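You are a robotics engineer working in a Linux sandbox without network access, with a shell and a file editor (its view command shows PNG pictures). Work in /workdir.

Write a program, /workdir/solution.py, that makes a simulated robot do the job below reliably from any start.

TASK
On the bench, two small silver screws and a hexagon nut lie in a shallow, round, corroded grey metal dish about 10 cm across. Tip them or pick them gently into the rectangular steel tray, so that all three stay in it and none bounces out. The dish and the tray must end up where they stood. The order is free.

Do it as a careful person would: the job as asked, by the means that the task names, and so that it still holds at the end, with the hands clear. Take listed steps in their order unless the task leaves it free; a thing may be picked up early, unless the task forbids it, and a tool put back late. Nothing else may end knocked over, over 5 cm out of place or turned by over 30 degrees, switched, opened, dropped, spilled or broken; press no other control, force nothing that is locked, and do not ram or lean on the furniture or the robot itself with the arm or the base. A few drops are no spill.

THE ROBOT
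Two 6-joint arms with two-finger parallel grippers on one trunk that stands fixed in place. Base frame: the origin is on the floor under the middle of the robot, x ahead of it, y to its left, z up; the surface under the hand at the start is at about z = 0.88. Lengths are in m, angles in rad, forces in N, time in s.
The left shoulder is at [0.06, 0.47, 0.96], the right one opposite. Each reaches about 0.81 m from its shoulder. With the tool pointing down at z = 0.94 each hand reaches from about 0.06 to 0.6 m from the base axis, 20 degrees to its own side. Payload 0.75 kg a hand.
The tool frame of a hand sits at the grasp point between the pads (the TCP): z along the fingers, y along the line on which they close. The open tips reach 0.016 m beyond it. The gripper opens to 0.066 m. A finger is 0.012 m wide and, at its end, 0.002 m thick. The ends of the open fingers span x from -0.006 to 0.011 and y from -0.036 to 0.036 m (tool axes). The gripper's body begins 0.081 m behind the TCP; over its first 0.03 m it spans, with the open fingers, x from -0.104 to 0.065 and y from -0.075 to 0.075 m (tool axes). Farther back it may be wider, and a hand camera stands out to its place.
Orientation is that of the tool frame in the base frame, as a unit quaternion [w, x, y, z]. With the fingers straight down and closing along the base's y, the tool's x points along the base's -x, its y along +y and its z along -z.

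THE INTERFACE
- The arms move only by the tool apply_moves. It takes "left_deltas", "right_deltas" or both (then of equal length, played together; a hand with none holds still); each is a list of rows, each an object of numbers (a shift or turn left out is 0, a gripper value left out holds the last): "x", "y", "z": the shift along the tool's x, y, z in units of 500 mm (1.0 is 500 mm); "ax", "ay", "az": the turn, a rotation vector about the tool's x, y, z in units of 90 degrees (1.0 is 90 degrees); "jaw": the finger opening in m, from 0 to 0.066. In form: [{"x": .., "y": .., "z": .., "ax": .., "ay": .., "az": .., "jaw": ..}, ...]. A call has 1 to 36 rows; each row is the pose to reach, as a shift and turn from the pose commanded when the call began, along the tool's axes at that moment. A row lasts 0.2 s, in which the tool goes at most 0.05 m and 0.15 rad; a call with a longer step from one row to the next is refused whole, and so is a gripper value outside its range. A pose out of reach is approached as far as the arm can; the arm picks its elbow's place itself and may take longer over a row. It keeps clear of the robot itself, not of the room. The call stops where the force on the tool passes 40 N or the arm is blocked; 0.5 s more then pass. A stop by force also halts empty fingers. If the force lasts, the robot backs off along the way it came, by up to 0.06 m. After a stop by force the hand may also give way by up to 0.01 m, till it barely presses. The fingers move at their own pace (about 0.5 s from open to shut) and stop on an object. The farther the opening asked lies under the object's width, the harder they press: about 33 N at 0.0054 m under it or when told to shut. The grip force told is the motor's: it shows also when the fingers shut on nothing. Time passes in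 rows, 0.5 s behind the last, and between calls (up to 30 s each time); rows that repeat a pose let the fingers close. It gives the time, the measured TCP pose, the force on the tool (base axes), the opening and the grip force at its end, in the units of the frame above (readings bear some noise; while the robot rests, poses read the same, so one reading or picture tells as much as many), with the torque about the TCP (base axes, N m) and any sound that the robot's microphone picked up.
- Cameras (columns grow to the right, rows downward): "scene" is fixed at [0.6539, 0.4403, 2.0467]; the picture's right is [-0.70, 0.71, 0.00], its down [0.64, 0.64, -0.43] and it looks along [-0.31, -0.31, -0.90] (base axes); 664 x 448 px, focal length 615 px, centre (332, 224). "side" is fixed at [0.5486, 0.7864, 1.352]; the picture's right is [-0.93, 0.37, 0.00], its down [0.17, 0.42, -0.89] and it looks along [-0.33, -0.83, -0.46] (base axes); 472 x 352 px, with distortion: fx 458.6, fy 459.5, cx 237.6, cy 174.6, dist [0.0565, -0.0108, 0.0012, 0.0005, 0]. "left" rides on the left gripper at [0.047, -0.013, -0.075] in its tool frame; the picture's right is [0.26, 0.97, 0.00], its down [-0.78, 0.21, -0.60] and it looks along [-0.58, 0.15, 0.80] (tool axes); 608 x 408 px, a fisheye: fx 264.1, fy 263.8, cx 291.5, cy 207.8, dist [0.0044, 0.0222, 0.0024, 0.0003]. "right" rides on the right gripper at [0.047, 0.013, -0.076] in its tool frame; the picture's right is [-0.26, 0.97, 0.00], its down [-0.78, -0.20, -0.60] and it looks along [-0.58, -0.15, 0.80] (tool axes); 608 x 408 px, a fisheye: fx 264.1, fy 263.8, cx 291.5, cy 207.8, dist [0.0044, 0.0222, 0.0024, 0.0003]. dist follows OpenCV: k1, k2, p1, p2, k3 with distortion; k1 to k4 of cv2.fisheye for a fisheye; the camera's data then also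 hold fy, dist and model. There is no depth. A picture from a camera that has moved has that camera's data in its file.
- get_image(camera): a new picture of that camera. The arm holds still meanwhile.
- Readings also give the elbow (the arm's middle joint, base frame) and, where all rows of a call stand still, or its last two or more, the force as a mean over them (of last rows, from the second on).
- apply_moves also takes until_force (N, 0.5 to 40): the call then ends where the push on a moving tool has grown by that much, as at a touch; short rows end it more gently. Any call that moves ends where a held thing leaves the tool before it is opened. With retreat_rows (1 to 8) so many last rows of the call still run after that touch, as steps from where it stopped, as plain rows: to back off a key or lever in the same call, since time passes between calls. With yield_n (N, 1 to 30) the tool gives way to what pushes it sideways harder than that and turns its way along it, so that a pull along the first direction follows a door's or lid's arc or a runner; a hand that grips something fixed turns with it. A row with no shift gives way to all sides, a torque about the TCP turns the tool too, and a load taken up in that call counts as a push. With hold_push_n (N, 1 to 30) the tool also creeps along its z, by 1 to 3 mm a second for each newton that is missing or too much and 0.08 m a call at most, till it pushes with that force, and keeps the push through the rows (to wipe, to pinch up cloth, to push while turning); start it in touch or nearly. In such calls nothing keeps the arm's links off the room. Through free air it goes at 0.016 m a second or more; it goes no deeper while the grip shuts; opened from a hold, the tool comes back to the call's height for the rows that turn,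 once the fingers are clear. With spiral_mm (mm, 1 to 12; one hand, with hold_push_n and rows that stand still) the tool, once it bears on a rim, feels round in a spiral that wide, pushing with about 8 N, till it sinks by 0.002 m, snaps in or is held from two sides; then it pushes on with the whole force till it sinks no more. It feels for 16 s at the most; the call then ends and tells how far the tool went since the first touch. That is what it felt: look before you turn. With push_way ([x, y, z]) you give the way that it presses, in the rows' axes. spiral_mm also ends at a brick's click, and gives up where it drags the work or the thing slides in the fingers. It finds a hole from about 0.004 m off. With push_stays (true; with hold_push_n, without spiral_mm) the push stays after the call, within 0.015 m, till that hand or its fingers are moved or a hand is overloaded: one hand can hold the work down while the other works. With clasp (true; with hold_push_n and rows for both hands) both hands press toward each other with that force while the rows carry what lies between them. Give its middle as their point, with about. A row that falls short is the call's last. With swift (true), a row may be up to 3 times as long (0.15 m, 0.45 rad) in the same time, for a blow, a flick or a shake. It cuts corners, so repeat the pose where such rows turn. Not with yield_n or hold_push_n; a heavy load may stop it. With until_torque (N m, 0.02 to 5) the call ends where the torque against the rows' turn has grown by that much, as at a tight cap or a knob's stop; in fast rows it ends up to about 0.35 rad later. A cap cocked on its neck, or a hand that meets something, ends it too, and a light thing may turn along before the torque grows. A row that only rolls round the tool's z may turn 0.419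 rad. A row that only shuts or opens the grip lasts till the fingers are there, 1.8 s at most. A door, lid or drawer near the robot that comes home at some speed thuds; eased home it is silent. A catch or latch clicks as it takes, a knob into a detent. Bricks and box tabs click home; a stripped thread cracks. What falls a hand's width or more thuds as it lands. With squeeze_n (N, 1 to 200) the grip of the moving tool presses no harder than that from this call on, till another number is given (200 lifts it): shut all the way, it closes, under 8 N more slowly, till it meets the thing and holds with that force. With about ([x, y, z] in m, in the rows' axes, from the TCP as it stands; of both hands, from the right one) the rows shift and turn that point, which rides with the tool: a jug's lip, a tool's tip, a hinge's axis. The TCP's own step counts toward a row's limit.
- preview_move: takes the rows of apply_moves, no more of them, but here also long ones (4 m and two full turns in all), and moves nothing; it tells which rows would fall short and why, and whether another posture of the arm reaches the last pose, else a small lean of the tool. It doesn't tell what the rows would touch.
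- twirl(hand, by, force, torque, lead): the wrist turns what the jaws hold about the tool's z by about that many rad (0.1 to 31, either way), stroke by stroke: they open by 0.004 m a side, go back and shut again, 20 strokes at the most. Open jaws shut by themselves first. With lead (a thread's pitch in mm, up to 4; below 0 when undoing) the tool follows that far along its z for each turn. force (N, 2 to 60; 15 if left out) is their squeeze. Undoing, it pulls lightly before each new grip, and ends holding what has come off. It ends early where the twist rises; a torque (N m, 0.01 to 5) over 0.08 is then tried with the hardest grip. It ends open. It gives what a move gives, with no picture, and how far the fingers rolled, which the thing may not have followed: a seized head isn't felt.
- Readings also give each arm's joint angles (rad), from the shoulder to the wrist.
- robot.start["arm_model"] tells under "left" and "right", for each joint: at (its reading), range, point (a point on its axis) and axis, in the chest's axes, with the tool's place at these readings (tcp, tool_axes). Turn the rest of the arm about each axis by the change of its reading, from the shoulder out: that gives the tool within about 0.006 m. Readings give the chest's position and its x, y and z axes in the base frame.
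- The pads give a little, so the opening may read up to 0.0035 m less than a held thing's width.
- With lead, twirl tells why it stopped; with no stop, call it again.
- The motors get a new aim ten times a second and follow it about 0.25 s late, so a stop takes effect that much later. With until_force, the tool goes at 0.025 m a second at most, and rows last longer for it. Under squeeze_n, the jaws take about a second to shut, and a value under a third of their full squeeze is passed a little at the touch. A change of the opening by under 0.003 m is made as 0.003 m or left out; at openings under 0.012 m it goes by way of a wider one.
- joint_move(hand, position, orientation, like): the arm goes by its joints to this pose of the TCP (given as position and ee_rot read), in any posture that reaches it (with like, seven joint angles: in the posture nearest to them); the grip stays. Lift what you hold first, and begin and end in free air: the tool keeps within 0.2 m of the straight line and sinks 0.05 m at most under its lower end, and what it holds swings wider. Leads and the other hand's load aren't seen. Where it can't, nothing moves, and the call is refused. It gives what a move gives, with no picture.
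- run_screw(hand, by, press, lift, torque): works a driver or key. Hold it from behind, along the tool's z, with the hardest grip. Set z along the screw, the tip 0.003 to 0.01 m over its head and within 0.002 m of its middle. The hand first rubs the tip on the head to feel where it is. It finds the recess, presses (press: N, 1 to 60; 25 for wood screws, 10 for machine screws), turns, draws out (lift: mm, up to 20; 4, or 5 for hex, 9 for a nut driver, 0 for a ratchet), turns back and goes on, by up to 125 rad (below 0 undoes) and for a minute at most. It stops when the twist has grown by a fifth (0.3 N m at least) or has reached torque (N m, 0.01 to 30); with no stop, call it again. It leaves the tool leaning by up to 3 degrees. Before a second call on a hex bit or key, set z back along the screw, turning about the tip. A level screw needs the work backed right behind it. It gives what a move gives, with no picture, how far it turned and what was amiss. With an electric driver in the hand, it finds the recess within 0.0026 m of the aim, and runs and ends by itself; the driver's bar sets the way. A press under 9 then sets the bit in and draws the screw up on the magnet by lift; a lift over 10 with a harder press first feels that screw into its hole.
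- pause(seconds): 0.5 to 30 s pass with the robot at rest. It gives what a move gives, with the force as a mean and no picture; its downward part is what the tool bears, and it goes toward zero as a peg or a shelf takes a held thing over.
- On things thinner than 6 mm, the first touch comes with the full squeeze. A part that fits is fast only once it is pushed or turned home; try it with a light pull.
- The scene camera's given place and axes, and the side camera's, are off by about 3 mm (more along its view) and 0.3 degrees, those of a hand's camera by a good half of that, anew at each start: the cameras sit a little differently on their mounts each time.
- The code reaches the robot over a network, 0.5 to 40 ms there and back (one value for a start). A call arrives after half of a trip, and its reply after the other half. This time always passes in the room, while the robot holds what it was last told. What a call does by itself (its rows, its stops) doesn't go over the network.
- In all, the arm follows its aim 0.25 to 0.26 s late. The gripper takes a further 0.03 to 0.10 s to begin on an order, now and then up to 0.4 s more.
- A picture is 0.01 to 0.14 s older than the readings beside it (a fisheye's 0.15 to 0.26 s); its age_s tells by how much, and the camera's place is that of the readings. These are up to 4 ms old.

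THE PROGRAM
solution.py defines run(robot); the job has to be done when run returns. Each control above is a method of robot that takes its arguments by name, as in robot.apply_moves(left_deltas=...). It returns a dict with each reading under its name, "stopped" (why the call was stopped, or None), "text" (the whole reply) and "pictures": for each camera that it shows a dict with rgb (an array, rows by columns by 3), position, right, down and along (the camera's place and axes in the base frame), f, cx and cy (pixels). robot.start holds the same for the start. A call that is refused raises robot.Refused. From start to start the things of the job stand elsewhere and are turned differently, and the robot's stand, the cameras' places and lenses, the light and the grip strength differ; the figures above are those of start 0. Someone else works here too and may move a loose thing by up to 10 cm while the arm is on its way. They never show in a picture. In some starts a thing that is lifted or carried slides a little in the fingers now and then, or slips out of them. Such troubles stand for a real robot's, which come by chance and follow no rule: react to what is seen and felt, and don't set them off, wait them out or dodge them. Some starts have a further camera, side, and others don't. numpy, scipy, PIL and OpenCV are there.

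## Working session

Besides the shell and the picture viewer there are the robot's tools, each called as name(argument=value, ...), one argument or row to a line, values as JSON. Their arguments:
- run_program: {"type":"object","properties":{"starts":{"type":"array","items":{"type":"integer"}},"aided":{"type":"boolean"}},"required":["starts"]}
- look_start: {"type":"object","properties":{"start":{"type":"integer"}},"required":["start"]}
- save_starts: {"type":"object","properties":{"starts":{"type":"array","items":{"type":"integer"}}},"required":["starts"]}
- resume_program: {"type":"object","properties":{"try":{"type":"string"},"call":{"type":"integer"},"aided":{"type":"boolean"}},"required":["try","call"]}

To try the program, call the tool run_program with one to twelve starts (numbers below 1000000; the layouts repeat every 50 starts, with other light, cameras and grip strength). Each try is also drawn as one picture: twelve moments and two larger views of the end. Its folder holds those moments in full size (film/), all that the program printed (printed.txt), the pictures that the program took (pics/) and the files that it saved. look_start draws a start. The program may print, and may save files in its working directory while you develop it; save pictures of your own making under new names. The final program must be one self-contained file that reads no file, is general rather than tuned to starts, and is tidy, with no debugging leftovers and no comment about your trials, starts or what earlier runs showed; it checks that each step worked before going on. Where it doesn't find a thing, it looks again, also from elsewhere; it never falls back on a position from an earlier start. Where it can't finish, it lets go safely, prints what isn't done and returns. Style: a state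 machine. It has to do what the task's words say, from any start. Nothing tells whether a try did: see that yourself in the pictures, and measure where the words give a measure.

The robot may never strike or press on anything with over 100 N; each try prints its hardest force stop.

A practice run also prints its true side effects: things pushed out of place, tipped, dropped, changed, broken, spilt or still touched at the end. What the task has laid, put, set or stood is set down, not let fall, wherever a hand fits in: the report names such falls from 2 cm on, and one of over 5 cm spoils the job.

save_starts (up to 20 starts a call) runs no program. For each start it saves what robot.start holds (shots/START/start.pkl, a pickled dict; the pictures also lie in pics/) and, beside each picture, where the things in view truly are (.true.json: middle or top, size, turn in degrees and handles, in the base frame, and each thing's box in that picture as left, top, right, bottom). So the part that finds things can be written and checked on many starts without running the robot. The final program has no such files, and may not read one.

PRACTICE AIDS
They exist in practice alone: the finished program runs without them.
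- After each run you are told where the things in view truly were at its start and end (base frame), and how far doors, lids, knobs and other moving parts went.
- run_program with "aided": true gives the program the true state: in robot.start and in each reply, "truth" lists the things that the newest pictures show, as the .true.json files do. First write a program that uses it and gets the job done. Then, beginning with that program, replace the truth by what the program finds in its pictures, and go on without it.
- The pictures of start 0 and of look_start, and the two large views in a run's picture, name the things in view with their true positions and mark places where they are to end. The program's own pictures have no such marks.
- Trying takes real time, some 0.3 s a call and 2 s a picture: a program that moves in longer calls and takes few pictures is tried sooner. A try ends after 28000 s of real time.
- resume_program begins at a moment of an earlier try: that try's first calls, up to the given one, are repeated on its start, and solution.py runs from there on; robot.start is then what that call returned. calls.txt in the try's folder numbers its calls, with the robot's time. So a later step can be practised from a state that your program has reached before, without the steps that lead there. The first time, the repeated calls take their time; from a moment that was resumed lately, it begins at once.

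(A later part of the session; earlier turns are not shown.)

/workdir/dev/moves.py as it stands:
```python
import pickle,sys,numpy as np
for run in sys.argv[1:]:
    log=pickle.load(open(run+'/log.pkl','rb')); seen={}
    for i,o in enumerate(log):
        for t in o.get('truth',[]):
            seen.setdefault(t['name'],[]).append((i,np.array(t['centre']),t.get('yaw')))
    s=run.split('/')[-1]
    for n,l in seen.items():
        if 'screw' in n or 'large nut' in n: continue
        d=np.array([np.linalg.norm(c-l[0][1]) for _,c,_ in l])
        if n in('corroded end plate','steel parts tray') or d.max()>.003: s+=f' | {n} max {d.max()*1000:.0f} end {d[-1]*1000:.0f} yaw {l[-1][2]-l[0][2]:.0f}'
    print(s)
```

run_program(
  starts=[64,69,70,71,72,74,75,76,77,78,79,80],
  aided=true,
)

```text
start 64: the program ran to its end; ended at 144 s after 77 calls; force stops 0; side effects: none; picture: runs/009_start64/film.png
truly, at the start (base frame, m): loose screw middle [0.487, -0.003, 0.896], turned -90.0 degrees; steel parts tray middle [0.391, 0.214, 0.891], turned 134.0 degrees; loose screw middle [0.468, -0.057, 0.896], turned 129.0 degrees; large nut middle [0.505, -0.04, 0.896], turned -90.0 degrees; corroded end plate middle [0.48, -0.03, 0.886], turned -90.0 degrees; fitted regulator middle [0.641, 0.25, 1.022], turned -90.0 degrees; vice handle middle [0.71, -0.615, 0.942], turned to 2160.0 degrees (shut 0.0, open 6480.0); shaft nut middle [0.665, 0.03, 1.026], turned -70.0 degrees; ribbed pulley middle [0.665, 0.03, 1.017], turned -70.0 degrees; vice jaw middle [0.71, -0.528, 0.958], slid to 0.03 (shut 0.0, open 0.09); pulley-up alternator middle [0.665, 0.03, 0.956], turned -70.0 degrees; upper middle drawer middle [0.441, 0.327, 0.736], slid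 to 0.0 (shut 0.0, open 0.32); clean alternator middle [0.67, 0.25, 0.956], turned -90.0 degrees
truly, at the end (base frame, m): loose screw middle [0.391, 0.216, 0.888], turned -61.0 degrees; steel parts tray middle [0.39, 0.214, 0.891], turned 134.0 degrees; loose screw middle [0.417, 0.189, 0.888], turned 160.0 degrees; large nut middle [0.364, 0.242, 0.888], turned -51.0 degrees; black screwdriver middle [0.463, 0.694, 0.892], turned -35.0 degrees; sealed white parts bag middle [0.558, 0.663, 0.904]; T-handle wrench middle [0.439, 0.837, 0.887], turned -90.0 degrees; cross-peen hammer middle [0.36, 0.865, 0.894], turned -102.0 degrees
truly, parts that move: vice handle turns from 0 (shut) to 6480 (open) degrees: 2160 at the start, 2160 to 2160 on the way, 2160 at the end; vice jaw slides from 0 (shut) to 90 (open) mm: 30 at the start, 30 to 30 on the way, 30 at the end; upper middle drawer slides from 0 (shut) to 320 (open) mm: 0 at the start, 0 to 0 on the way, 0 at the end; upper right drawer slides from 0 (shut) to 320 (open) mm: 0 at the start, 0 to 0 on the way, 0 at the end; lower right drawer slides from 0 (shut) to 320 (open) mm: 0 at the start, 0 to 0 on the way, 0 at the end; lower middle drawer slides from 0 (shut) to 320 (open) mm: 0 at the start, 0 to 0 on the way, 0 at the end
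Done: both screws and the nut lie in the tray.

start 69: the program ran to its end; ended at 137 s after 75 calls; force stops 0; side effects: none; picture: runs/009_start69/film.png
truly, at the start (base frame, m): loose screw middle [0.437, -0.003, 0.896], turned -90.0 degrees; steel parts tray middle [0.384, 0.218, 0.891], turned -61.0 degrees; loose screw middle [0.418, -0.057, 0.896], turned 129.0 degrees; large nut middle [0.455, -0.04, 0.896], turned -90.0 degrees; corroded end plate middle [0.43, -0.03, 0.886], turned -90.0 degrees; shaft nut middle [0.615, 0.03, 1.026], turned -70.0 degrees; ribbed pulley middle [0.615, 0.03, 1.017], turned -70.0 degrees; fitted regulator middle [0.591, 0.25, 1.022], turned -90.0 degrees; regulator screw middle [0.601, 0.226, 1.009], turned -90.0 degrees; pulley-up alternator middle [0.615, 0.03, 0.956], turned -70.0 degrees; regulator screw middle [0.601, 0.273, 1.009], turned -90.0 degrees; bright rotor middle [0.613, -0.11, 0.929], turned -90.0 degrees; upper right drawer middle [0.391, -0.198, 0.736], slid to 0.0 (shut 0.0, open 0.32); rusty rotor middle [0.613, -0.23, 0.929], turned -90.0 degrees; clean alternator middle [0.62, 0.25, 0.956], turned -90.0 degrees; upper middle drawer middle [0.391, 0.327, 0.736], slid to 0.0 (shut 0.0, open 0.32)
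truly, at the end (base frame, m): loose screw middle [0.386, 0.22, 0.888], turned -59.0 degrees; steel parts tray middle [0.384, 0.218, 0.891], turned -60.0 degrees; loose screw middle [0.368, 0.254, 0.888], turned 141.0 degrees; large nut middle [0.405, 0.186, 0.888], turned -40.0 degrees; black screwdriver middle [0.414, 0.694, 0.892], turned -35.0 degrees; T-handle wrench middle [0.389, 0.837, 0.887], turned -90.0 degrees; sealed white parts bag middle [0.508, 0.663, 0.904]; cross-peen hammer middle [0.31, 0.865, 0.894], turned -102.0 degrees; flat clear wrapper middle [0.544, 0.862, 0.881], its own corners [[0.511, 0.929, 0.881], [0.494, 0.806, 0.88], [0.578, 0.794, 0.881], [0.595, 0.917, 0.881]], 100% lying open; vice handle middle [0.66, -0.616, 0.942], turned to 2160.0 degrees (shut 0.0, open 6480.0)
truly, parts that move: upper right drawer slides from 0 (shut) to 320 (open) mm: 0 at the start, 0 to 0 on the way, 0 at the end; upper middle drawer slides from 0 (shut) to 320 (open) mm: 0 at the start, 0 to 0 on the way, 0 at the end; vice handle turns from 0 (shut) to 6480 (open) degrees: 2160 at the start, 2160 to 2160 on the way, 2160 at the end; vice jaw slides from 0 (shut) to 90 (open) mm: 30 at the start, 30 to 30 on the way, 30 at the end; lower middle drawer slides from 0 (shut) to 320 (open) mm: 0 at the start, 0 to 0 on the way, 0 at the end; lower right drawer slides from 0 (shut) to 320 (open) mm: 0 at the start, 0 to 0 on the way, 0 at the end
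Done: both screws and the nut lie in the tray.

start 70: the program ran to its end; ended at 204 s after 102 calls; force stops 0; side effects: none; picture: runs/009_start70/film.png
truly, at the start (base frame, m): loose screw middle [0.437, 0.047, 0.896], turned -90.0 degrees; steel parts tray middle [0.359, 0.316, 0.891], turned 142.0 degrees; loose screw middle [0.418, -0.007, 0.896], turned 129.0 degrees; large nut middle [0.455, 0.01, 0.896], turned -90.0 degrees; corroded end plate middle [0.43, 0.02, 0.886], turned -90.0 degrees; fitted regulator middle [0.591, 0.3, 1.022], turned -90.0 degrees; shaft nut middle [0.615, 0.08, 1.026], turned -70.0 degrees; ribbed pulley middle [0.615, 0.08, 1.017], turned -70.0 degrees; bright rotor middle [0.613, -0.06, 0.929], turned -90.0 degrees; upper right drawer middle [0.391, -0.148, 0.736], slid to 0.0 (shut 0.0, open 0.32); pulley-up alternator middle [0.615, 0.08, 0.956], turned -70.0 degrees; rusty rotor middle [0.613, -0.18, 0.929], turned -90.0 degrees; clean alternator middle [0.62, 0.3, 0.956], turned -90.0 degrees
truly, at the end (base frame, m): loose screw middle [0.36, 0.317, 0.888], turned -49.0 degrees; steel parts tray middle [0.359, 0.316, 0.891], turned 142.0 degrees; loose screw middle [0.388, 0.296, 0.888], turned 167.0 degrees; large nut middle [0.332, 0.34, 0.888], turned -27.0 degrees; black screwdriver middle [0.414, 0.744, 0.892], turned -35.0 degrees; sealed white parts bag middle [0.508, 0.713, 0.904]; T-handle wrench middle [0.389, 0.887, 0.887], turned -90.0 degrees; red case latch middle [0.582, 0.874, 0.909], turned to 0.0 degrees (shut 0.0, open 80.0); cross-peen hammer middle [0.31, 0.915, 0.894], turned -102.0 degrees
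truly, parts that move: upper right drawer slides from 0 (shut) to 320 (open) mm: 0 at the start, 0 to 0 on the way, 0 at the end; red case latch turns from 0 (shut) to 80 (open) degrees: 0 at the start, 0 to 0 on the way, 0 at the end; upper middle drawer slides from 0 (shut) to 320 (open) mm: 0 at the start, 0 to 0 on the way, 0 at the end; lower right drawer slides from 0 (shut) to 320 (open) mm: 0 at the start, 0 to 0 on the way, 0 at the end; lower middle drawer slides from 0 (shut) to 320 (open) mm: 0 at the start, 0 to 0 on the way, 0 at the end
STOP 40 apply_moves stopped in row 5 (left hand): the held thing left the tool; the commanded pose is now the measured one
The screw slipped out of the fingers.
carry: the arm was stopped on its way
Done: both screws and the nut lie in the tray.

start 71: the program ran to its end; ended at 139 s after 74 calls; force stops 0; side effects: none; picture: runs/009_start71/film.png
truly, at the start (base frame, m): loose screw middle [0.437, 0.047, 0.896], turned -90.0 degrees; steel parts tray middle [0.367, 0.287, 0.891], turned 44.0 degrees; loose screw middle [0.418, -0.007, 0.896], turned 129.0 degrees; large nut middle [0.455, 0.01, 0.896], turned -90.0 degrees; corroded end plate middle [0.43, 0.02, 0.886], turned -90.0 degrees; fitted regulator middle [0.591, 0.3, 1.022], turned -90.0 degrees; shaft nut middle [0.615, 0.08, 1.026], turned -70.0 degrees; ribbed pulley middle [0.615, 0.08, 1.017], turned -70.0 degrees; pulley-up alternator middle [0.615, 0.08, 0.956], turned -70.0 degrees; clean alternator middle [0.62, 0.3, 0.956], turned -90.0 degrees; bright rotor middle [0.613, -0.06, 0.929], turned -90.0 degrees; upper right drawer middle [0.391, -0.148, 0.736], slid to 0.0 (shut 0.0, open 0.32); rusty rotor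 middle [0.613, -0.18, 0.929], turned -90.0 degrees; upper middle drawer middle [0.391, 0.377, 0.736], slid to 0.0 (shut 0.0, open 0.32)
truly, at the end (base frame, m): loose screw middle [0.341, 0.286, 0.888], turned -74.0 degrees; steel parts tray middle [0.367, 0.287, 0.891], turned 44.0 degrees; loose screw middle [0.362, 0.263, 0.888], turned 162.0 degrees; large nut middle [0.394, 0.31, 0.888], turned -25.0 degrees; black screwdriver middle [0.413, 0.744, 0.892], turned -35.0 degrees; sealed white parts bag middle [0.508, 0.713, 0.904]; T-handle wrench middle [0.389, 0.887, 0.887], turned -90.0 degrees; cross-peen hammer middle [0.31, 0.915, 0.894], turned -102.0 degrees; red case latch middle [0.581, 0.874, 0.909], turned to 0.0 degrees (shut 0.0, open 80.0)
truly, parts that move: upper right drawer slides from 0 (shut) to 320 (open) mm: 0 at the start, 0 to 0 on the way, 0 at the end; upper middle drawer slides from 0 (shut) to 320 (open) mm: 0 at the start, 0 to 0 on the way, 0 at the end; vice handle turns from 0 (shut) to 6480 (open) degrees: 2160 at the start, 2160 to 2160 on the way, 2160 at the end; lower right drawer slides from 0 (shut) to 320 (open) mm: 0 at the start, 0 to 0 on the way, 0 at the end; lower middle drawer slides from 0 (shut) to 320 (open) mm: 0 at the start, 0 to 0 on the way, 0 at the end; red case latch turns from 0 (shut) to 80 (open) degrees: 0 at the start, 0 to 0 on the way, 0 at the end
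Done: both screws and the nut lie in the tray.

start 72: the program ran to its end; ended at 135 s after 76 calls; force stops 0; side effects: none; picture: runs/009_start72/film.png
truly, at the start (base frame, m): loose screw middle [0.437, -0.003, 0.896], turned -90.0 degrees; steel parts tray middle [0.382, 0.136, 0.891], turned 0.0 degrees; loose screw middle [0.418, -0.057, 0.896], turned 129.0 degrees; large nut middle [0.455, -0.04, 0.896], turned -90.0 degrees; corroded end plate middle [0.43, -0.03, 0.886], turned -90.0 degrees; shaft nut middle [0.615, 0.03, 1.026], turned -70.0 degrees; ribbed pulley middle [0.615, 0.03, 1.017], turned -70.0 degrees; fitted regulator middle [0.591, 0.25, 1.022], turned -90.0 degrees; regulator screw middle [0.601, 0.226, 1.009], turned -90.0 degrees; pulley-up alternator middle [0.615, 0.03, 0.956], turned -70.0 degrees; clean alternator middle [0.62, 0.25, 0.956], turned -90.0 degrees; bright rotor middle [0.613, -0.11, 0.929], turned -90.0 degrees; upper right drawer middle [0.391, -0.198, 0.736], slid to 0.0 (shut 0.0, open 0.32); rusty rotor middle [0.613, -0.23, 0.929], turned -90.0 degrees; upper middle drawer middle [0.391, 0.327, 0.736], slid to 0.0 (shut 0.0, open 0.32)
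truly, at the end (base frame, m): loose screw middle [0.347, 0.138, 0.888], turned -39.0 degrees; steel parts tray middle [0.381, 0.135, 0.891], turned 0.0 degrees; loose screw middle [0.385, 0.135, 0.888], turned 149.0 degrees; large nut middle [0.422, 0.135, 0.888], turned -43.0 degrees; black screwdriver middle [0.414, 0.694, 0.892], turned -35.0 degrees; sealed white parts bag middle [0.508, 0.663, 0.904]; T-handle wrench middle [0.389, 0.837, 0.887], turned -90.0 degrees; cross-peen hammer middle [0.31, 0.865, 0.894], turned -102.0 degrees; flat clear wrapper middle [0.544, 0.862, 0.881], its own corners [[0.511, 0.929, 0.881], [0.494, 0.806, 0.88], [0.578, 0.794, 0.881], [0.595, 0.917, 0.881]], 100% lying open; vice handle middle [0.66, -0.616, 0.942], turned to 2160.0 degrees (shut 0.0, open 6480.0)
truly, parts that move: upper right drawer slides from 0 (shut) to 320 (open) mm: 0 at the start, 0 to 0 on the way, 0 at the end; upper middle drawer slides from 0 (shut) to 320 (open) mm: 0 at the start, 0 to 0 on the way, 0 at the end; vice handle turns from 0 (shut) to 6480 (open) degrees: 2160 at the start, 2160 to 2160 on the way, 2160 at the end; lower right drawer slides from 0 (shut) to 320 (open) mm: 0 at the start, 0 to 0 on the way, 0 at the end; lower middle drawer slides from 0 (shut) to 320 (open) mm: 0 at the start, 0 to 0 on the way, 0 at the end
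Done: both screws and the nut lie in the tray.

start 74: the program ran to its end; ended at 139 s after 75 calls; force stops 0; side effects: none; picture: runs/009_start74/film.png
truly, at the start (base frame, m): loose screw middle [0.437, -0.003, 0.896], turned -90.0 degrees; steel parts tray middle [0.302, 0.188, 0.891], turned -73.0 degrees; loose screw middle [0.418, -0.057, 0.896], turned 129.0 degrees; large nut middle [0.455, -0.04, 0.896], turned -90.0 degrees; corroded end plate middle [0.43, -0.03, 0.886], turned -90.0 degrees; fitted regulator middle [0.591, 0.25, 1.022], turned -90.0 degrees; shaft nut middle [0.615, 0.03, 1.026], turned -70.0 degrees; ribbed pulley middle [0.615, 0.03, 1.017], turned -70.0 degrees; clean alternator middle [0.62, 0.25, 0.956], turned -90.0 degrees; pulley-up alternator middle [0.615, 0.03, 0.956], turned -70.0 degrees; upper right drawer middle [0.391, -0.198, 0.736], slid to 0.0 (shut 0.0, open 0.32); bright rotor middle [0.613, -0.11, 0.929], turned -90.0 degrees; upper middle drawer middle [0.391, 0.327, 0.736], slid to 0.0 (shut 0.0, open 0.32); rusty rotor middle [0.613, -0.23, 0.929], turned -90.0 degrees
truly, at the end (base frame, m): loose screw middle [0.303, 0.188, 0.888], turned -72.0 degrees; steel parts tray middle [0.302, 0.188, 0.891], turned -73.0 degrees; loose screw middle [0.293, 0.226, 0.888], turned 130.0 degrees; large nut middle [0.314, 0.152, 0.888], turned -51.0 degrees; vice handle middle [0.66, -0.615, 0.942], turned to 2160.0 degrees (shut 0.0, open 6480.0)
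truly, parts that move: upper right drawer slides from 0 (shut) to 320 (open) mm: 0 at the start, 0 to 0 on the way, 0 at the end; upper middle drawer slides from 0 (shut) to 320 (open) mm: 0 at the start, 0 to 0 on the way, 0 at the end; vice handle turns from 0 (shut) to 6480 (open) degrees: 2160 at the start, 2160 to 2160 on the way, 2160 at the end; vice jaw slides from 0 (shut) to 90 (open) mm: 30 at the start, 30 to 30 on the way, 30 at the end; lower right drawer slides from 0 (shut) to 320 (open) mm: 0 at the start, 0 to 0 on the way, 0 at the end; lower middle drawer slides from 0 (shut) to 320 (open) mm: 0 at the start, 0 to 0 on the way, 0 at the end
Done: both screws and the nut lie in the tray.

start 75: the program ran to its end; ended at 1369 s after 719 calls; force stops 0; side effects: none; picture: runs/009_start75/film.png
truly, at the start (base frame, m): loose screw middle [0.437, 0.047, 0.896], turned -90.0 degrees; steel parts tray middle [0.416, 0.337, 0.891], turned -71.0 degrees; loose screw middle [0.418, -0.007, 0.896], turned 129.0 degrees; large nut middle [0.455, 0.01, 0.896], turned -90.0 degrees; corroded end plate middle [0.43, 0.02, 0.886], turned -90.0 degrees; shaft nut middle [0.615, 0.08, 1.026], turned -70.0 degrees; ribbed pulley middle [0.615, 0.08, 1.017], turned -70.0 degrees; fitted regulator middle [0.591, 0.3, 1.022], turned -90.0 degrees; bright rotor middle [0.613, -0.06, 0.929], turned -90.0 degrees; regulator screw middle [0.601, 0.276, 1.009], turned -90.0 degrees; pulley-up alternator middle [0.615, 0.08, 0.956], turned -70.0 degrees; regulator screw middle [0.601, 0.323, 1.009], turned -90.0 degrees; upper right drawer middle [0.391, -0.148, 0.736], slid to 0.0 (shut 0.0, open 0.32); rusty rotor middle [0.613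, -0.18, 0.929], turned -90.0 degrees; clean alternator middle [0.62, 0.3, 0.956], turned -90.0 degrees
truly, at the end (base frame, m): loose screw middle [0.435, 0.336, 0.888], turned -167.0 degrees; steel parts tray middle [0.416, 0.337, 0.891], turned -71.0 degrees; loose screw middle [0.426, 0.337, 0.888], turned 156.0 degrees; large nut middle [0.433, 0.304, 0.888], turned -23.0 degrees; black screwdriver middle [0.413, 0.744, 0.892], turned -35.0 degrees; sealed white parts bag middle [0.508, 0.713, 0.904]; T-handle wrench middle [0.389, 0.887, 0.887], turned -90.0 degrees; vice handle middle [0.66, -0.565, 0.942], turned to 2160.0 degrees (shut 0.0, open 6480.0)
truly, parts that move: upper right drawer slides from 0 (shut) to 320 (open) mm: 0 at the start, 0 to 0 on the way, 0 at the end; vice handle turns from 0 (shut) to 6480 (open) degrees: 2160 at the start, 2160 to 2160 on the way, 2160 at the end; upper middle drawer slides from 0 (shut) to 320 (open) mm: 0 at the start, 0 to 0 on the way, 0 at the end; lower middle drawer slides from 0 (shut) to 320 (open) mm: 0 at the start, 0 to 0 on the way, 0 at the end; lower right drawer slides from 0 (shut) to 320 (open) mm: 0 at the start, 0 to 0 on the way, 0 at the end
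LOOK FAILED 590
LOOK FAILED 609
LOOK FAILED 676
LOOK FAILED 698
pick: something lies under the fingers
Done: both screws and the nut lie in the tray.

start 76: the program ran to its end; ended at 137 s after 74 calls; force stops 0; side effects: none; picture: runs/009_start76/film.png
truly, at the start (base frame, m): loose screw middle [0.437, -0.003, 0.896], turned -90.0 degrees; steel parts tray middle [0.336, 0.16, 0.891], turned -91.0 degrees; loose screw middle [0.418, -0.057, 0.896], turned 129.0 degrees; large nut middle [0.455, -0.04, 0.896], turned -90.0 degrees; corroded end plate middle [0.43, -0.03, 0.886], turned -90.0 degrees; fitted regulator middle [0.591, 0.25, 1.022], turned -90.0 degrees; regulator screw middle [0.601, 0.226, 1.009], turned -90.0 degrees; shaft nut middle [0.615, 0.03, 1.026], turned -70.0 degrees; ribbed pulley middle [0.615, 0.03, 1.017], turned -70.0 degrees; bright rotor middle [0.613, -0.11, 0.929], turned -90.0 degrees; pulley-up alternator middle [0.615, 0.03, 0.956], turned -70.0 degrees; upper right drawer middle [0.391, -0.198, 0.736], slid to 0.0 (shut 0.0, open 0.32); rusty rotor middle [0.613, -0.23, 0.929], turned -90.0 degrees; clean alternator middle [0.62, 0.25, 0.956], turned -90.0 degrees
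truly, at the end (base frame, m): loose screw middle [0.338, 0.197, 0.888], turned -102.0 degrees; steel parts tray middle [0.336, 0.16, 0.891], turned -91.0 degrees; loose screw middle [0.337, 0.161, 0.888], turned 146.0 degrees; large nut middle [0.339, 0.121, 0.888], turned -52.0 degrees; black screwdriver middle [0.414, 0.694, 0.892], turned -35.0 degrees; sealed white parts bag middle [0.508, 0.663, 0.904]; vice handle middle [0.66, -0.616, 0.942], turned to 2160.0 degrees (shut 0.0, open 6480.0)
truly, parts that move: upper right drawer slides from 0 (shut) to 320 (open) mm: 0 at the start, 0 to 0 on the way, 0 at the end; vice handle turns from 0 (shut) to 6480 (open) degrees: 2160 at the start, 2160 to 2160 on the way, 2160 at the end; vice jaw slides from 0 (shut) to 90 (open) mm: 30 at the start, 30 to 30 on the way, 30 at the end; upper middle drawer slides from 0 (shut) to 320 (open) mm: 0 at the start, 0 to 0 on the way, 0 at the end; lower right drawer slides from 0 (shut) to 320 (open) mm: 0 at the start, 0 to 0 on the way, 0 at the end; lower middle drawer slides from 0 (shut) to 320 (open) mm: 0 at the start, 0 to 0 on the way, 0 at the end
Done: both screws and the nut lie in the tray.

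start 77: the program ran to its end; ended at 141 s after 77 calls; force stops 0; side effects: none; picture: runs/009_start77/film.png
truly, at the start (base frame, m): loose screw middle [0.437, -0.003, 0.896], turned -90.0 degrees; steel parts tray middle [0.343, 0.198, 0.891], turned -67.0 degrees; loose screw middle [0.418, -0.057, 0.896], turned 129.0 degrees; large nut middle [0.455, -0.04, 0.896], turned -90.0 degrees; corroded end plate middle [0.43, -0.03, 0.886], turned -90.0 degrees; fitted regulator middle [0.591, 0.25, 1.022], turned -90.0 degrees; regulator screw middle [0.601, 0.226, 1.009], turned -90.0 degrees; shaft nut middle [0.615, 0.03, 1.026], turned -70.0 degrees; ribbed pulley middle [0.615, 0.03, 1.017], turned -70.0 degrees; clean alternator middle [0.62, 0.25, 0.956], turned -90.0 degrees; pulley-up alternator middle [0.615, 0.03, 0.956], turned -70.0 degrees; upper right drawer middle [0.391, -0.198, 0.736], slid to 0.0 (shut 0.0, open 0.32); bright rotor middle [0.613, -0.11, 0.929], turned -90.0 degrees; upper middle drawer middle [0.391, 0.327, 0.736], slid to 0.0 (shut 0.0, open 0.32); rusty rotor middle [0.613, -0.23, 0.929], turned -90.0 degrees
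truly, at the end (base frame, m): loose screw middle [0.345, 0.2, 0.888], turned -67.0 degrees; steel parts tray middle [0.343, 0.198, 0.891], turned -67.0 degrees; loose screw middle [0.33, 0.233, 0.888], turned 139.0 degrees; large nut middle [0.359, 0.164, 0.888], turned -45.0 degrees; vice handle middle [0.66, -0.616, 0.942], turned to 2160.0 degrees (shut 0.0, open 6480.0)
truly, parts that move: upper right drawer slides from 0 (shut) to 320 (open) mm: 0 at the start, 0 to 0 on the way, 0 at the end; upper middle drawer slides from 0 (shut) to 320 (open) mm: 0 at the start, 0 to 0 on the way, 0 at the end; vice handle turns from 0 (shut) to 6480 (open) degrees: 2160 at the start, 2160 to 2160 on the way, 2160 at the end; lower right drawer slides from 0 (shut) to 320 (open) mm: 0 at the start, 0 to 0 on the way, 0 at the end; lower middle drawer slides from 0 (shut) to 320 (open) mm: 0 at the start, 0 to 0 on the way, 0 at the end
Done: both screws and the nut lie in the tray.

start 78: the program ran to its end; ended at 154 s after 81 calls; force stops 0; side effects: none; picture: runs/009_start78/film.png
truly, at the start (base frame, m): loose screw middle [0.437, -0.003, 0.896], turned -90.0 degrees; steel parts tray middle [0.393, 0.175, 0.891], turned -147.0 degrees; loose screw middle [0.418, -0.057, 0.896], turned 129.0 degrees; large nut middle [0.455, -0.04, 0.896], turned -90.0 degrees; corroded end plate middle [0.43, -0.03, 0.886], turned -90.0 degrees; fitted regulator middle [0.591, 0.25, 1.022], turned -90.0 degrees; shaft nut middle [0.615, 0.03, 1.026], turned -70.0 degrees; ribbed pulley middle [0.615, 0.03, 1.017], turned -70.0 degrees; pulley-up alternator middle [0.615, 0.03, 0.956], turned -70.0 degrees; clean alternator middle [0.62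, 0.25, 0.956], turned -90.0 degrees; bright rotor middle [0.613, -0.11, 0.929], turned -90.0 degrees; upper right drawer middle [0.391, -0.198, 0.736], slid to 0.0 (shut 0.0, open 0.32); rusty rotor middle [0.613, -0.23, 0.929], turned -90.0 degrees; upper middle drawer middle [0.391, 0.327, 0.736], slid to 0.0 (shut 0.0, open 0.32)
truly, at the end (base frame, m): loose screw middle [0.362, 0.155, 0.888], turned -68.0 degrees; steel parts tray middle [0.393, 0.175, 0.891], turned -147.0 degrees; loose screw middle [0.394, 0.174, 0.888], turned 173.0 degrees; large nut middle [0.425, 0.194, 0.888], turned -37.0 degrees; vice handle middle [0.66, -0.616, 0.942], turned to 2160.0 degrees (shut 0.0, open 6480.0); vice jaw middle [0.66, -0.528, 0.958], slid to 0.03 (shut 0.0, open 0.09)
truly, parts that move: upper right drawer slides from 0 (shut) to 320 (open) mm: 0 at the start, 0 to 0 on the way, 0 at the end; upper middle drawer slides from 0 (shut) to 320 (open) mm: 0 at the start, 0 to 0 on the way, 0 at the end; vice handle turns from 0 (shut) to 6480 (open) degrees: 2160 at the start, 2160 to 2160 on the way, 2160 at the end; vice jaw slides from 0 (shut) to 90 (open) mm: 30 at the start, 30 to 30 on the way, 30 at the end; lower right drawer slides from 0 (shut) to 320 (open) mm: 0 at the start, 0 to 0 on the way, 0 at the end; lower middle drawer slides from 0 (shut) to 320 (open) mm: 0 at the start, 0 to 0 on the way, 0 at the end
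Done: both screws and the nut lie in the tray.

start 79: the program ran to its end; ended at 157 s after 80 calls; force stops 0; side effects: none; picture: runs/009_start79/film.png
truly, at the start (base frame, m): loose screw middle [0.487, 0.047, 0.896], turned -90.0 degrees; steel parts tray middle [0.42, 0.306, 0.891], turned 136.0 degrees; loose screw middle [0.468, -0.007, 0.896], turned 129.0 degrees; large nut middle [0.505, 0.01, 0.896], turned -90.0 degrees; corroded end plate middle [0.48, 0.02, 0.886], turned -90.0 degrees; fitted regulator middle [0.641, 0.3, 1.022], turned -90.0 degrees; regulator screw middle [0.651, 0.276, 1.009], turned -90.0 degrees; regulator screw middle [0.651, 0.323, 1.009], turned -90.0 degrees; shaft nut middle [0.665, 0.08, 1.026], turned -70.0 degrees; upper right drawer middle [0.441, -0.148, 0.736], slid to 0.0 (shut 0.0, open 0.32); ribbed pulley middle [0.665, 0.08, 1.017], turned -70.0 degrees; pulley-up alternator middle [0.665, 0.08, 0.956], turned -70.0 degrees; bright rotor middle [0.663, -0.06, 0.929], turned -90.0 degrees; clean alternator middle [0.67, 0.3, 0.956], turned -90.0 degrees; rusty rotor middle [0.663, -0.18, 0.929], turned -90.0 degrees
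truly, at the end (base frame, m): loose screw middle [0.421, 0.307, 0.888], turned -47.0 degrees; steel parts tray middle [0.42, 0.306, 0.891], turned 136.0 degrees; loose screw middle [0.395, 0.33, 0.888], turned 157.0 degrees; large nut middle [0.448, 0.28, 0.888], turned -16.0 degrees; sealed white parts bag middle [0.558, 0.713, 0.904]
truly, parts that move: upper right drawer slides from 0 (shut) to 320 (open) mm: 0 at the start, 0 to 0 on the way, 0 at the end; upper middle drawer slides from 0 (shut) to 320 (open) mm: 0 at the start, 0 to 0 on the way, 0 at the end; lower middle drawer slides from 0 (shut) to 320 (open) mm: 0 at the start, 0 to 0 on the way, 0 at the end; lower right drawer slides from 0 (shut) to 320 (open) mm: 0 at the start, 0 to 0 on the way, 0 at the end
Done: both screws and the nut lie in the tray.

start 80: the program ran to its end; ended at 142 s after 74 calls; force stops 0; side effects: none; picture: runs/009_start80/film.png
truly, at the start (base frame, m): loose screw middle [0.437, -0.003, 0.896], turned -90.0 degrees; steel parts tray middle [0.394, 0.236, 0.891], turned -160.0 degrees; loose screw middle [0.418, -0.057, 0.896], turned 129.0 degrees; large nut middle [0.455, -0.04, 0.896], turned -90.0 degrees; corroded end plate middle [0.43, -0.03, 0.886], turned -90.0 degrees; fitted regulator middle [0.591, 0.25, 1.022], turned -90.0 degrees; regulator screw middle [0.601, 0.273, 1.009], turned -90.0 degrees; shaft nut middle [0.615, 0.03, 1.026], turned -70.0 degrees; ribbed pulley middle [0.615, 0.03, 1.017], turned -70.0 degrees; clean alternator middle [0.62, 0.25, 0.956], turned -90.0 degrees; pulley-up alternator middle [0.615, 0.03, 0.956], turned -70.0 degrees; upper right drawer middle [0.391, -0.198, 0.736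], slid to 0.0 (shut 0.0, open 0.32); bright rotor middle [0.613, -0.11, 0.929], turned -90.0 degrees; rusty rotor middle [0.613, -0.23, 0.929], turned -90.0 degrees; upper middle drawer middle [0.391, 0.327, 0.736], slid to 0.0 (shut 0.0, open 0.32)
truly, at the end (base frame, m): loose screw middle [0.359, 0.225, 0.888], turned -28.0 degrees; steel parts tray middle [0.394, 0.236, 0.891], turned -160.0 degrees; loose screw middle [0.394, 0.237, 0.888], turned 159.0 degrees; large nut middle [0.429, 0.248, 0.888], turned -31.0 degrees; vice handle middle [0.66, -0.616, 0.942], turned to 2160.0 degrees (shut 0.0, open 6480.0)
truly, parts that move: upper right drawer slides from 0 (shut) to 320 (open) mm: 0 at the start, 0 to 0 on the way, 0 at the end; upper middle drawer slides from 0 (shut) to 320 (open) mm: 0 at the start, 0 to 0 on the way, 0 at the end; vice handle turns from 0 (shut) to 6480 (open) degrees: 2160 at the start, 2160 to 2160 on the way, 2160 at the end; vice jaw slides from 0 (shut) to 90 (open) mm: 30 at the start, 30 to 30 on the way, 30 at the end; lower middle drawer slides from 0 (shut) to 320 (open) mm: 0 at the start, 0 to 0 on the way, 0 at the end; lower right drawer slides from 0 (shut) to 320 (open) mm: 0 at the start, 0 to 0 on the way, 0 at the end
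Done: both screws and the nut lie in the tray.
```

```bash
cd /workdir && python dev/moves.py runs/009*; cat runs/009_start70/out.txt; echo; head -60 runs/009_start75/out.txt; grep -c search_bench runs/009_start75/out.txt; grep -v "search_bench -> search_bench $" runs/009_start75/out.txt | sed -n 30,200p | cut -c1-220
```

```text
009_start64 | steel parts tray max 1 end 1 yaw 0 | corroded end plate max 0 end 0 yaw 0
009_start69 | steel parts tray max 0 end 0 yaw 1 | corroded end plate max 0 end 0 yaw 0
009_start70 | steel parts tray max 0 end 0 yaw 0 | corroded end plate max 0 end 0 yaw 0
009_start71 | steel parts tray max 0 end 0 yaw 0 | corroded end plate max 0 end 0 yaw 0
009_start72 | steel parts tray max 1 end 1 yaw 0 | corroded end plate max 0 end 0 yaw 0
009_start74 | steel parts tray max 0 end 0 yaw 0 | corroded end plate max 0 end 0 yaw 0
009_start75 | steel parts tray max 0 end 0 yaw 0 | corroded end plate max 0 end 0 yaw 0
009_start76 | steel parts tray max 0 end 0 yaw 0 | corroded end plate max 0 end 0 yaw 0
009_start77 | steel parts tray max 0 end 0 yaw 0 | corroded end plate max 0 end 0 yaw 0
009_start78 | steel parts tray max 0 end 0 yaw 0 | corroded end plate max 0 end 0 yaw 0
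009_start79 | steel parts tray max 0 end 0 yaw 0 | corroded end plate max 0 end 0 yaw 0
009_start80 | steel parts tray max 0 end 0 yaw 0 | corroded end plate max 0 end 0 yaw 0
3 survey -> check_tray dish 426 16 0.95 tray 354 313 142 0.98
7 check_tray -> check_dish 354 313 0.98 
10 check_dish -> approach nut(450 7) 0.74 screw(413 -11) 0.93 screw(432 44) 0.86 | left nut 0.74 ang 0 open 34 tilt 30 cost 0.35 rel 0.884 cost 0.00
13 approach -> pick | left nut 0.81 ang 0 open 34 tilt 30 cost 0.35 rel 0.884 cost 0.00
   lowered in 2 calls [0.7 0.9 1.3]
18 pick -> carry width 0.0210 tipz 0.9178
21 carry -> set_down width 0.0210 tipz 0.9153
   lowered in 2 calls [0.6 0.3 0.6]
25 set_down -> check_tray
28 check_tray -> check_dish 354 313 0.98 nut 0.74
31 check_dish -> approach screw(413 -11) 0.93 screw(432 44) 0.90 | left screw 0.93 ang 24 open 34 tilt 30 cost 0.11 rel 0.884 cost 0.08
34 approach -> pick | left screw 0.94 ang 24 open 34 tilt 30 cost 0.11 rel 0.884 cost 0.08
   lowered in 2 calls [-0.1  0.1  1.2]
39 pick -> carry width 0.0216 tipz 0.9192
STOP 40 apply_moves stopped in row 5 (left hand): the held thing left the tool; the commanded pose is now the measured one
The screw slipped out of the fingers.
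carry: the arm was stopped on its way
43 survey -> check_tray dish 424 16 0.93 tray 354 313 142 0.98
47 check_tray -> check_dish 354 313 0.98 nut 0.76
50 check_dish -> approach screw(418 49) 0.95 screw(432 44) 0.88 | left screw 0.95 ang 28 open 24 tilt 30 cost 1.02 rel 0.884 cost 0.08
56 approach -> pick | left screw 0.94 ang 34 open 34 tilt 30 cost 1.08 rel 0.884 cost 0.08
   lowered in 2 calls [ 0.4 -0.1  0.5]
61 pick -> carry width 0.0216 tipz 0.9193
64 carry -> set_down width 0.0216 tipz 0.9197
   lowered in 2 calls [ 0.5 -0.1  0.8]
68 set_down -> check_tray
74 check_tray -> check_dish 354 313 0.98 nut 0.86 screw 0.84
77 check_dish -> approach screw(432 44) 0.86 | left screw 0.86 ang 20 open 34 tilt 30 cost 0.18 rel 0.884 cost 0.16
80 approach -> pick | left screw 0.89 ang 24 open 34 tilt 30 cost 0.15 rel 0.884 cost 0.16
   lowered in 2 calls [1.1 1.  0.7]
85 pick -> carry width 0.0218 tipz 0.9192
88 carry -> set_down width 0.0216 tipz 0.9172
   lowered in 2 calls [ 0.4 -0.3  1.7]
92 set_down -> check_tray
98 check_tray -> check_dish 354 313 0.98 nut 0.86 screw 0.82 screw 0.62
101 check_dish -> None 
Done: both screws and the nut lie in the tray.

3 survey -> check_tray dish 426 26 0.94 tray 412 346 110 0.95
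7 check_tray -> check_dish 412 346 0.95 
10 check_dish -> approach nut(451 18) 0.80 screw(414 0) 0.84 screw(433 55) 0.84 | left nut 0.80 ang 0 open 34 tilt 30 cost 0.36 rel 0.884 cost 0.08
13 approach -> pick | left nut 0.78 ang 0 open 34 tilt 30 cost 0.36 rel 0.884 cost 0.08
   lowered in 2 calls [0.8 1.  1. ]
18 pick -> carry width 0.0211 tipz 0.9180
21 carry -> set_down width 0.0211 tipz 0.9169
   lowered in 2 calls [1.1 0.5 1.3]
25 set_down -> check_tray
28 check_tray -> check_dish 412 346 0.95 nut 0.68
31 check_dish -> approach screw(415 0) 0.81 screw(433 55) 0.78 | left screw 0.81 ang 24 open 34 tilt 30 cost 0.11 rel 0.884 cost 0.16
34 approach -> pick | left screw 0.85 ang 24 open 34 tilt 30 cost 0.11 rel 0.884 cost 0.16
   lowered in 2 calls [0.7 0.6 1.6]
39 pick -> carry width 0.0216 tipz 0.9198
42 carry -> set_down width 0.0216 tipz 0.9204
   lowered in 2 calls [0.1 0.6 2.2]
46 set_down -> check_tray
55 check_tray -> check_dish 412 346 0.95 nut 0.78
58 check_dish -> approach screw(434 55) 0.79 | left screw 0.79 ang 20 open 34 tilt 30 cost 0.19 rel 0.884 cost 0.16
61 approach -> pick | left screw 0.85 ang 22 open 34 tilt 30 cost 0.17 rel 0.884 cost 0.16
   lowered in 2 calls [-0.1  0.5  1.1]
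66 pick -> carry width 0.0218 tipz 0.9200
69 carry -> set_down width 0.0218 tipz 0.9189
   lowered in 4 calls [ 2.3 -0.9  3.4]
75 set_down -> check_tray
84 check_tray -> check_dish 412 346 0.95 nut 0.78 screw 0.70
93 check_dish -> search_bench 
96 search_bench -> search_bench 
99 search_bench -> search_bench 
102 search_bench -> search_bench 
105 search_bench -> search_bench 
108 search_bench -> search_bench 
111 search_bench -> search_bench 
117 search_bench -> search_bench 
123 search_bench -> approach screw(240 116) 0.51 screw(240 102) 0.50 | left screw 0.51 ang 270 open 24 tilt 30 cost 0.24 rel 0.884 cost 0.54
126 approach -> pick | left screw 0.44 ang 268 open 24 tilt 30 cost 0.26 rel 0.884 cost 0.54
   lowered in 2 calls [1.  0.8 0.3]
131 pick -> check_dish width 0.0243 tipz 0.8804
141 check_dish -> search_bench 
147 search_bench -> approach screw(238 228) 0.58 screw(238 184) 0.52 | left screw 0.58 ang 272 open 24 tilt 30 cost 0.31 rel 0.884 cost 0.54
150 approach -> check_dish
160 check_dish -> search_bench 
166 search_bench -> approach screw(238 227) 0.58 screw(238 195) 0.50 | left screw 0.58 ang 272 open 24 tilt 30 cost 0.31 rel 0.884 cost 0.54
169 approach -> check_dish
179 check_dish -> search_bench 
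185 search_bench -> search_bench 
191 search_bench -> search_bench 
197 search_bench -> search_bench 
203 search_bench -> search_bench 
209 search_bench -> approach screw(240 90) 0.53 | left screw 0.53 ang 94 open 24 tilt 30 cost 0.18 rel 0.884 cost 0.54
212 approach -> pick | left screw 0.46 ang 270 open 24 tilt 30 cost 0.23 rel 0.884 cost 0.54
   lowered in 2 calls [0.2 1.  0.1]
217 pick -> check_dish width 0.0240 tipz 0.8801
227 check_dish -> search_bench 
233 search_bench -> approach screw(239 144) 0.46 | left screw 0.46 ang 90 open 24 tilt 30 cost 0.25 rel 0.884 cost 0.54
236 approach -> pick | left screw 0.42 ang 270 open 24 tilt 30 cost 0.26 rel 0.884 cost 0.54
   lowered in 2 calls [0.7 0.3 0.4]
241 pick -> check_dish width 0.0238 tipz 0.8806
251 check_dish -> search_bench 
257 search_bench -> approach screw(238 228) 0.58 screw(238 246) 0.57 | left screw 0.57 ang 88 open 24 tilt 30 cost 1.47 rel 0.884 cost 0.54
64
   lowered in 2 calls [1.  0.8 0.3]
131 pick -> check_dish width 0.0243 tipz 0.8804
141 check_dish -> search_bench 
147 search_bench -> approach screw(238 228) 0.58 screw(238 184) 0.52 | left screw 0.58 ang 272 open 24 tilt 30 cost 0.31 rel 0.884 cost 0.54
150 approach -> check_dish
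160 check_dish -> search_bench 
166 search_bench -> approach screw(238 227) 0.58 screw(238 195) 0.50 | left screw 0.58 ang 272 open 24 tilt 30 cost 0.31 rel 0.884 cost 0.54
169 approach -> check_dish
179 check_dish -> search_bench 
209 search_bench -> approach screw(240 90) 0.53 | left screw 0.53 ang 94 open 24 tilt 30 cost 0.18 rel 0.884 cost 0.54
212 approach -> pick | left screw 0.46 ang 270 open 24 tilt 30 cost 0.23 rel 0.884 cost 0.54
   lowered in 2 calls [0.2 1.  0.1]
217 pick -> check_dish width 0.0240 tipz 0.8801
227 check_dish -> search_bench 
233 search_bench -> approach screw(239 144) 0.46 | left screw 0.46 ang 90 open 24 tilt 30 cost 0.25 rel 0.884 cost 0.54
236 approach -> pick | left screw 0.42 ang 270 open 24 tilt 30 cost 0.26 rel 0.884 cost 0.54
   lowered in 2 calls [0.7 0.3 0.4]
241 pick -> check_dish width 0.0238 tipz 0.8806
251 check_dish -> search_bench 
257 search_bench -> approach screw(238 228) 0.58 screw(238 246) 0.57 | left screw 0.57 ang 88 open 24 tilt 30 cost 1.47 rel 0.884 cost 0.54
260 approach -> check_dish
270 check_dish -> search_bench 
276 search_bench -> approach screw(238 246) 0.57 screw(238 227) 0.56 screw(238 211) 0.55 | left screw 0.57 ang 88 open 24 tilt 30 cost 1.32 rel 0.884 cost 0.54
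279 approach -> check_dish
289 check_dish -> search_bench 
295 search_bench -> search_bench screw(238 245) 0.57 screw(238 227) 0.57
301 search_bench -> approach screw(239 114) 0.69 | left screw 0.69 ang 272 open 24 tilt 30 cost 0.22 rel 0.884 cost 0.54
304 approach -> pick | left screw 0.45 ang 92 open 24 tilt 30 cost 0.21 rel 0.884 cost 0.54
   lowered in 2 calls [ 0.7 -0.3  0.5]
309 pick -> check_dish width 0.0240 tipz 0.8807
319 check_dish -> search_bench 
331 search_bench -> approach screw(202 -53) 0.58 | left screw 0.58 ang 268 open 24 tilt 30 cost 0.15 rel 0.884 cost 0.54
334 approach -> pick | left screw 0.69 ang 94 open 24 tilt 30 cost 0.10 rel 0.884 cost 0.54
   lowered in 2 calls [ 0.8  0.5 -0. ]
339 pick -> check_dish width 0.0241 tipz 0.8801
349 check_dish -> search_bench 
355 search_bench -> approach screw(203 -84) 0.58 | left screw 0.58 ang 90 open 24 tilt 30 cost 0.12 rel 0.884 cost 0.54
358 approach -> pick | left screw 0.69 ang 92 open 24 tilt 30 cost 0.11 rel 0.884 cost 0.54
   lowered in 2 calls [-0.2 -0.5  1.2]
363 pick -> check_dish width 0.0240 tipz 0.8817
373 check_dish -> search_bench 
385 search_bench -> approach screw(239 51) 0.73 | left screw 0.73 ang 272 open 24 tilt 30 cost 0.19 rel 0.884 cost 0.54
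388 approach -> pick | left screw 0.46 ang 272 open 24 tilt 30 cost 0.18 rel 0.884 cost 0.54
   lowered in 2 calls [ 0.5 -0.3  0.8]
393 pick -> check_dish width 0.0240 tipz 0.8812
403 check_dish -> search_bench 
409 search_bench -> approach screw(240 51) 0.60 | left screw 0.60 ang 88 open 24 tilt 30 cost 0.22 rel 0.884 cost 0.54
412 approach -> pick | left screw 0.46 ang 272 open 24 tilt 30 cost 0.18 rel 0.884 cost 0.54
   lowered in 2 calls [ 0.2 -0.6  1. ]
417 pick -> check_dish width 0.0240 tipz 0.8809
427 check_dish -> search_bench 
433 search_bench -> approach screw(239 125) 0.58 | left screw 0.58 ang 272 open 24 tilt 30 cost 0.23 rel 0.884 cost 0.54
436 approach -> pick | left screw 0.58 ang 272 open 24 tilt 30 cost 0.23 rel 0.884 cost 0.54
   lowered in 2 calls [1.5 0.7 0.4]
441 pick -> check_dish width 0.0240 tipz 0.8808
451 check_dish -> search_bench 
457 search_bench -> approach screw(238 229) 0.57 screw(238 197) 0.56 | left screw 0.56 ang 272 open 24 tilt 30 cost 0.32 rel 0.884 cost 0.54
460 approach -> pick | left screw 0.48 ang 92 open 24 tilt 30 cost 0.26 rel 0.884 cost 0.54
   lowered in 2 calls [ 0.1 -0.1  1. ]
465 pick -> check_dish width 0.0240 tipz 0.8813
475 check_dish -> search_bench 
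481 search_bench -> approach screw(238 246) 0.55 screw(238 265) 0.53 | left screw 0.53 ang 88 open 24 tilt 30 cost 1.22 rel 0.884 cost 0.54
484 approach -> pick | left screw 0.42 ang 272 open 24 tilt 30 cost 0.37 rel 0.884 cost 0.54
   lowered in 2 calls [0.8 0.4 0.6]
489 pick -> check_dish width 0.0240 tipz 0.8813
499 check_dish -> search_bench 
511 search_bench -> approach screw(237 301) 0.57 screw(237 283) 0.53 screw(237 266) 0.52 | left screw 0.57 ang 272 open 24 tilt 30 cost 0.40 rel 0.884 cost 0.54
514 approach -> pick | left screw 0.46 ang 270 open 24 tilt 30 cost 0.44 rel 0.884 cost 0.54
   lowered in 2 calls [-0.2  0.9  0.6]
519 pick -> check_dish width 0.0240 tipz 0.8808
529 check_dish -> search_bench 
535 search_bench -> approach screw(198 381) 0.65 screw(198 363) 0.64 | left screw 0.65 ang 90 open 24 tilt 30 cost 1.50 rel 0.884 cost 0.54
538 approach -> check_dish
548 check_dish -> search_bench 
560 search_bench -> approach screw(237 302) 0.53 | left screw 0.53 ang 88 open 34 tilt 30 cost 0.36 rel 0.884 cost 0.54
566 approach -> pick | left screw 0.56 ang 278 open 24 tilt 30 cost 0.34 rel 0.884 cost 0.54
   lowered in 2 calls [0.3 0.6 0.7]
571 pick -> check_dish width 0.0236 tipz 0.8809
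581 check_dish -> search_bench 
587 search_bench -> approach screw(193 408) 0.61 | left screw 0.61 ang 88 open 34 tilt 30 cost 0.20 rel 0.884 cost 0.54
LOOK FAILED 590
590 approach -> check_dish
600 check_dish -> search_bench 
606 search_bench -> approach screw(195 362) 0.64 screw(237 403) 0.57 | left screw 0.64 ang 90 open 34 tilt 30 cost 0.34 rel 0.884 cost 0.54
LOOK FAILED 609
609 approach -> check_dish
619 check_dish -> search_bench 
625 search_bench -> approach screw(194 398) 0.62 | left screw 0.62 ang 272 open 34 tilt 30 cost 0.27 rel 0.884 cost 0.54
628 approach -> pick | left screw 0.71 ang 278 open 34 tilt 30 cost 0.33 rel 0.884 cost 0.54
   lowered in 2 calls [-0.3  0.7 -1.1]
633 pick -> check_dish width 0.0340 tipz 0.8781
643 check_dish -> search_bench 
649 search_bench -> approach screw(237 453) 0.62 | left screw 0.62 ang 272 open 34 tilt 30 cost 0.07 rel 0.884 cost 0.54
652 approach -> pick | left screw 0.70 ang 276 open 34 tilt 30 cost 0.10 rel 0.884 cost 0.54
   lowered in 2 calls [-0.   0.4  0.4]
657 pick -> check_dish width 0.0340 tipz 0.8803
667 check_dish -> search_bench 
673 search_bench -> approach screw(193 450) 0.69 | left screw 0.69 ang 270 open 34 tilt 30 cost 0.08 rel 0.884 cost 0.54
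LOOK FAILED 676
676 approach -> check_dish
686 check_dish -> search_bench 
692 search_bench -> approach screw(193 445) 0.61 screw(193 427) 0.56 | left screw 0.61 ang 90 open 24 tilt 30 cost 1.95 rel 0.884 cost 0.54
LOOK FAILED 698
698 approach -> pick | left screw 0.56 ang 90 open 34 tilt 30 cost 1.74 rel 0.884 cost 0.54
pick: something lies under the fingers
705 survey -> check_tray dish 426 26 0.93 tray 412 346 108 0.92
715 check_tray -> check_dish 412 346 0.92 nut 0.77 screw 0.72 screw 0.67
718 check_dish -> None 
Done: both screws and the nut lie in the tray.
```

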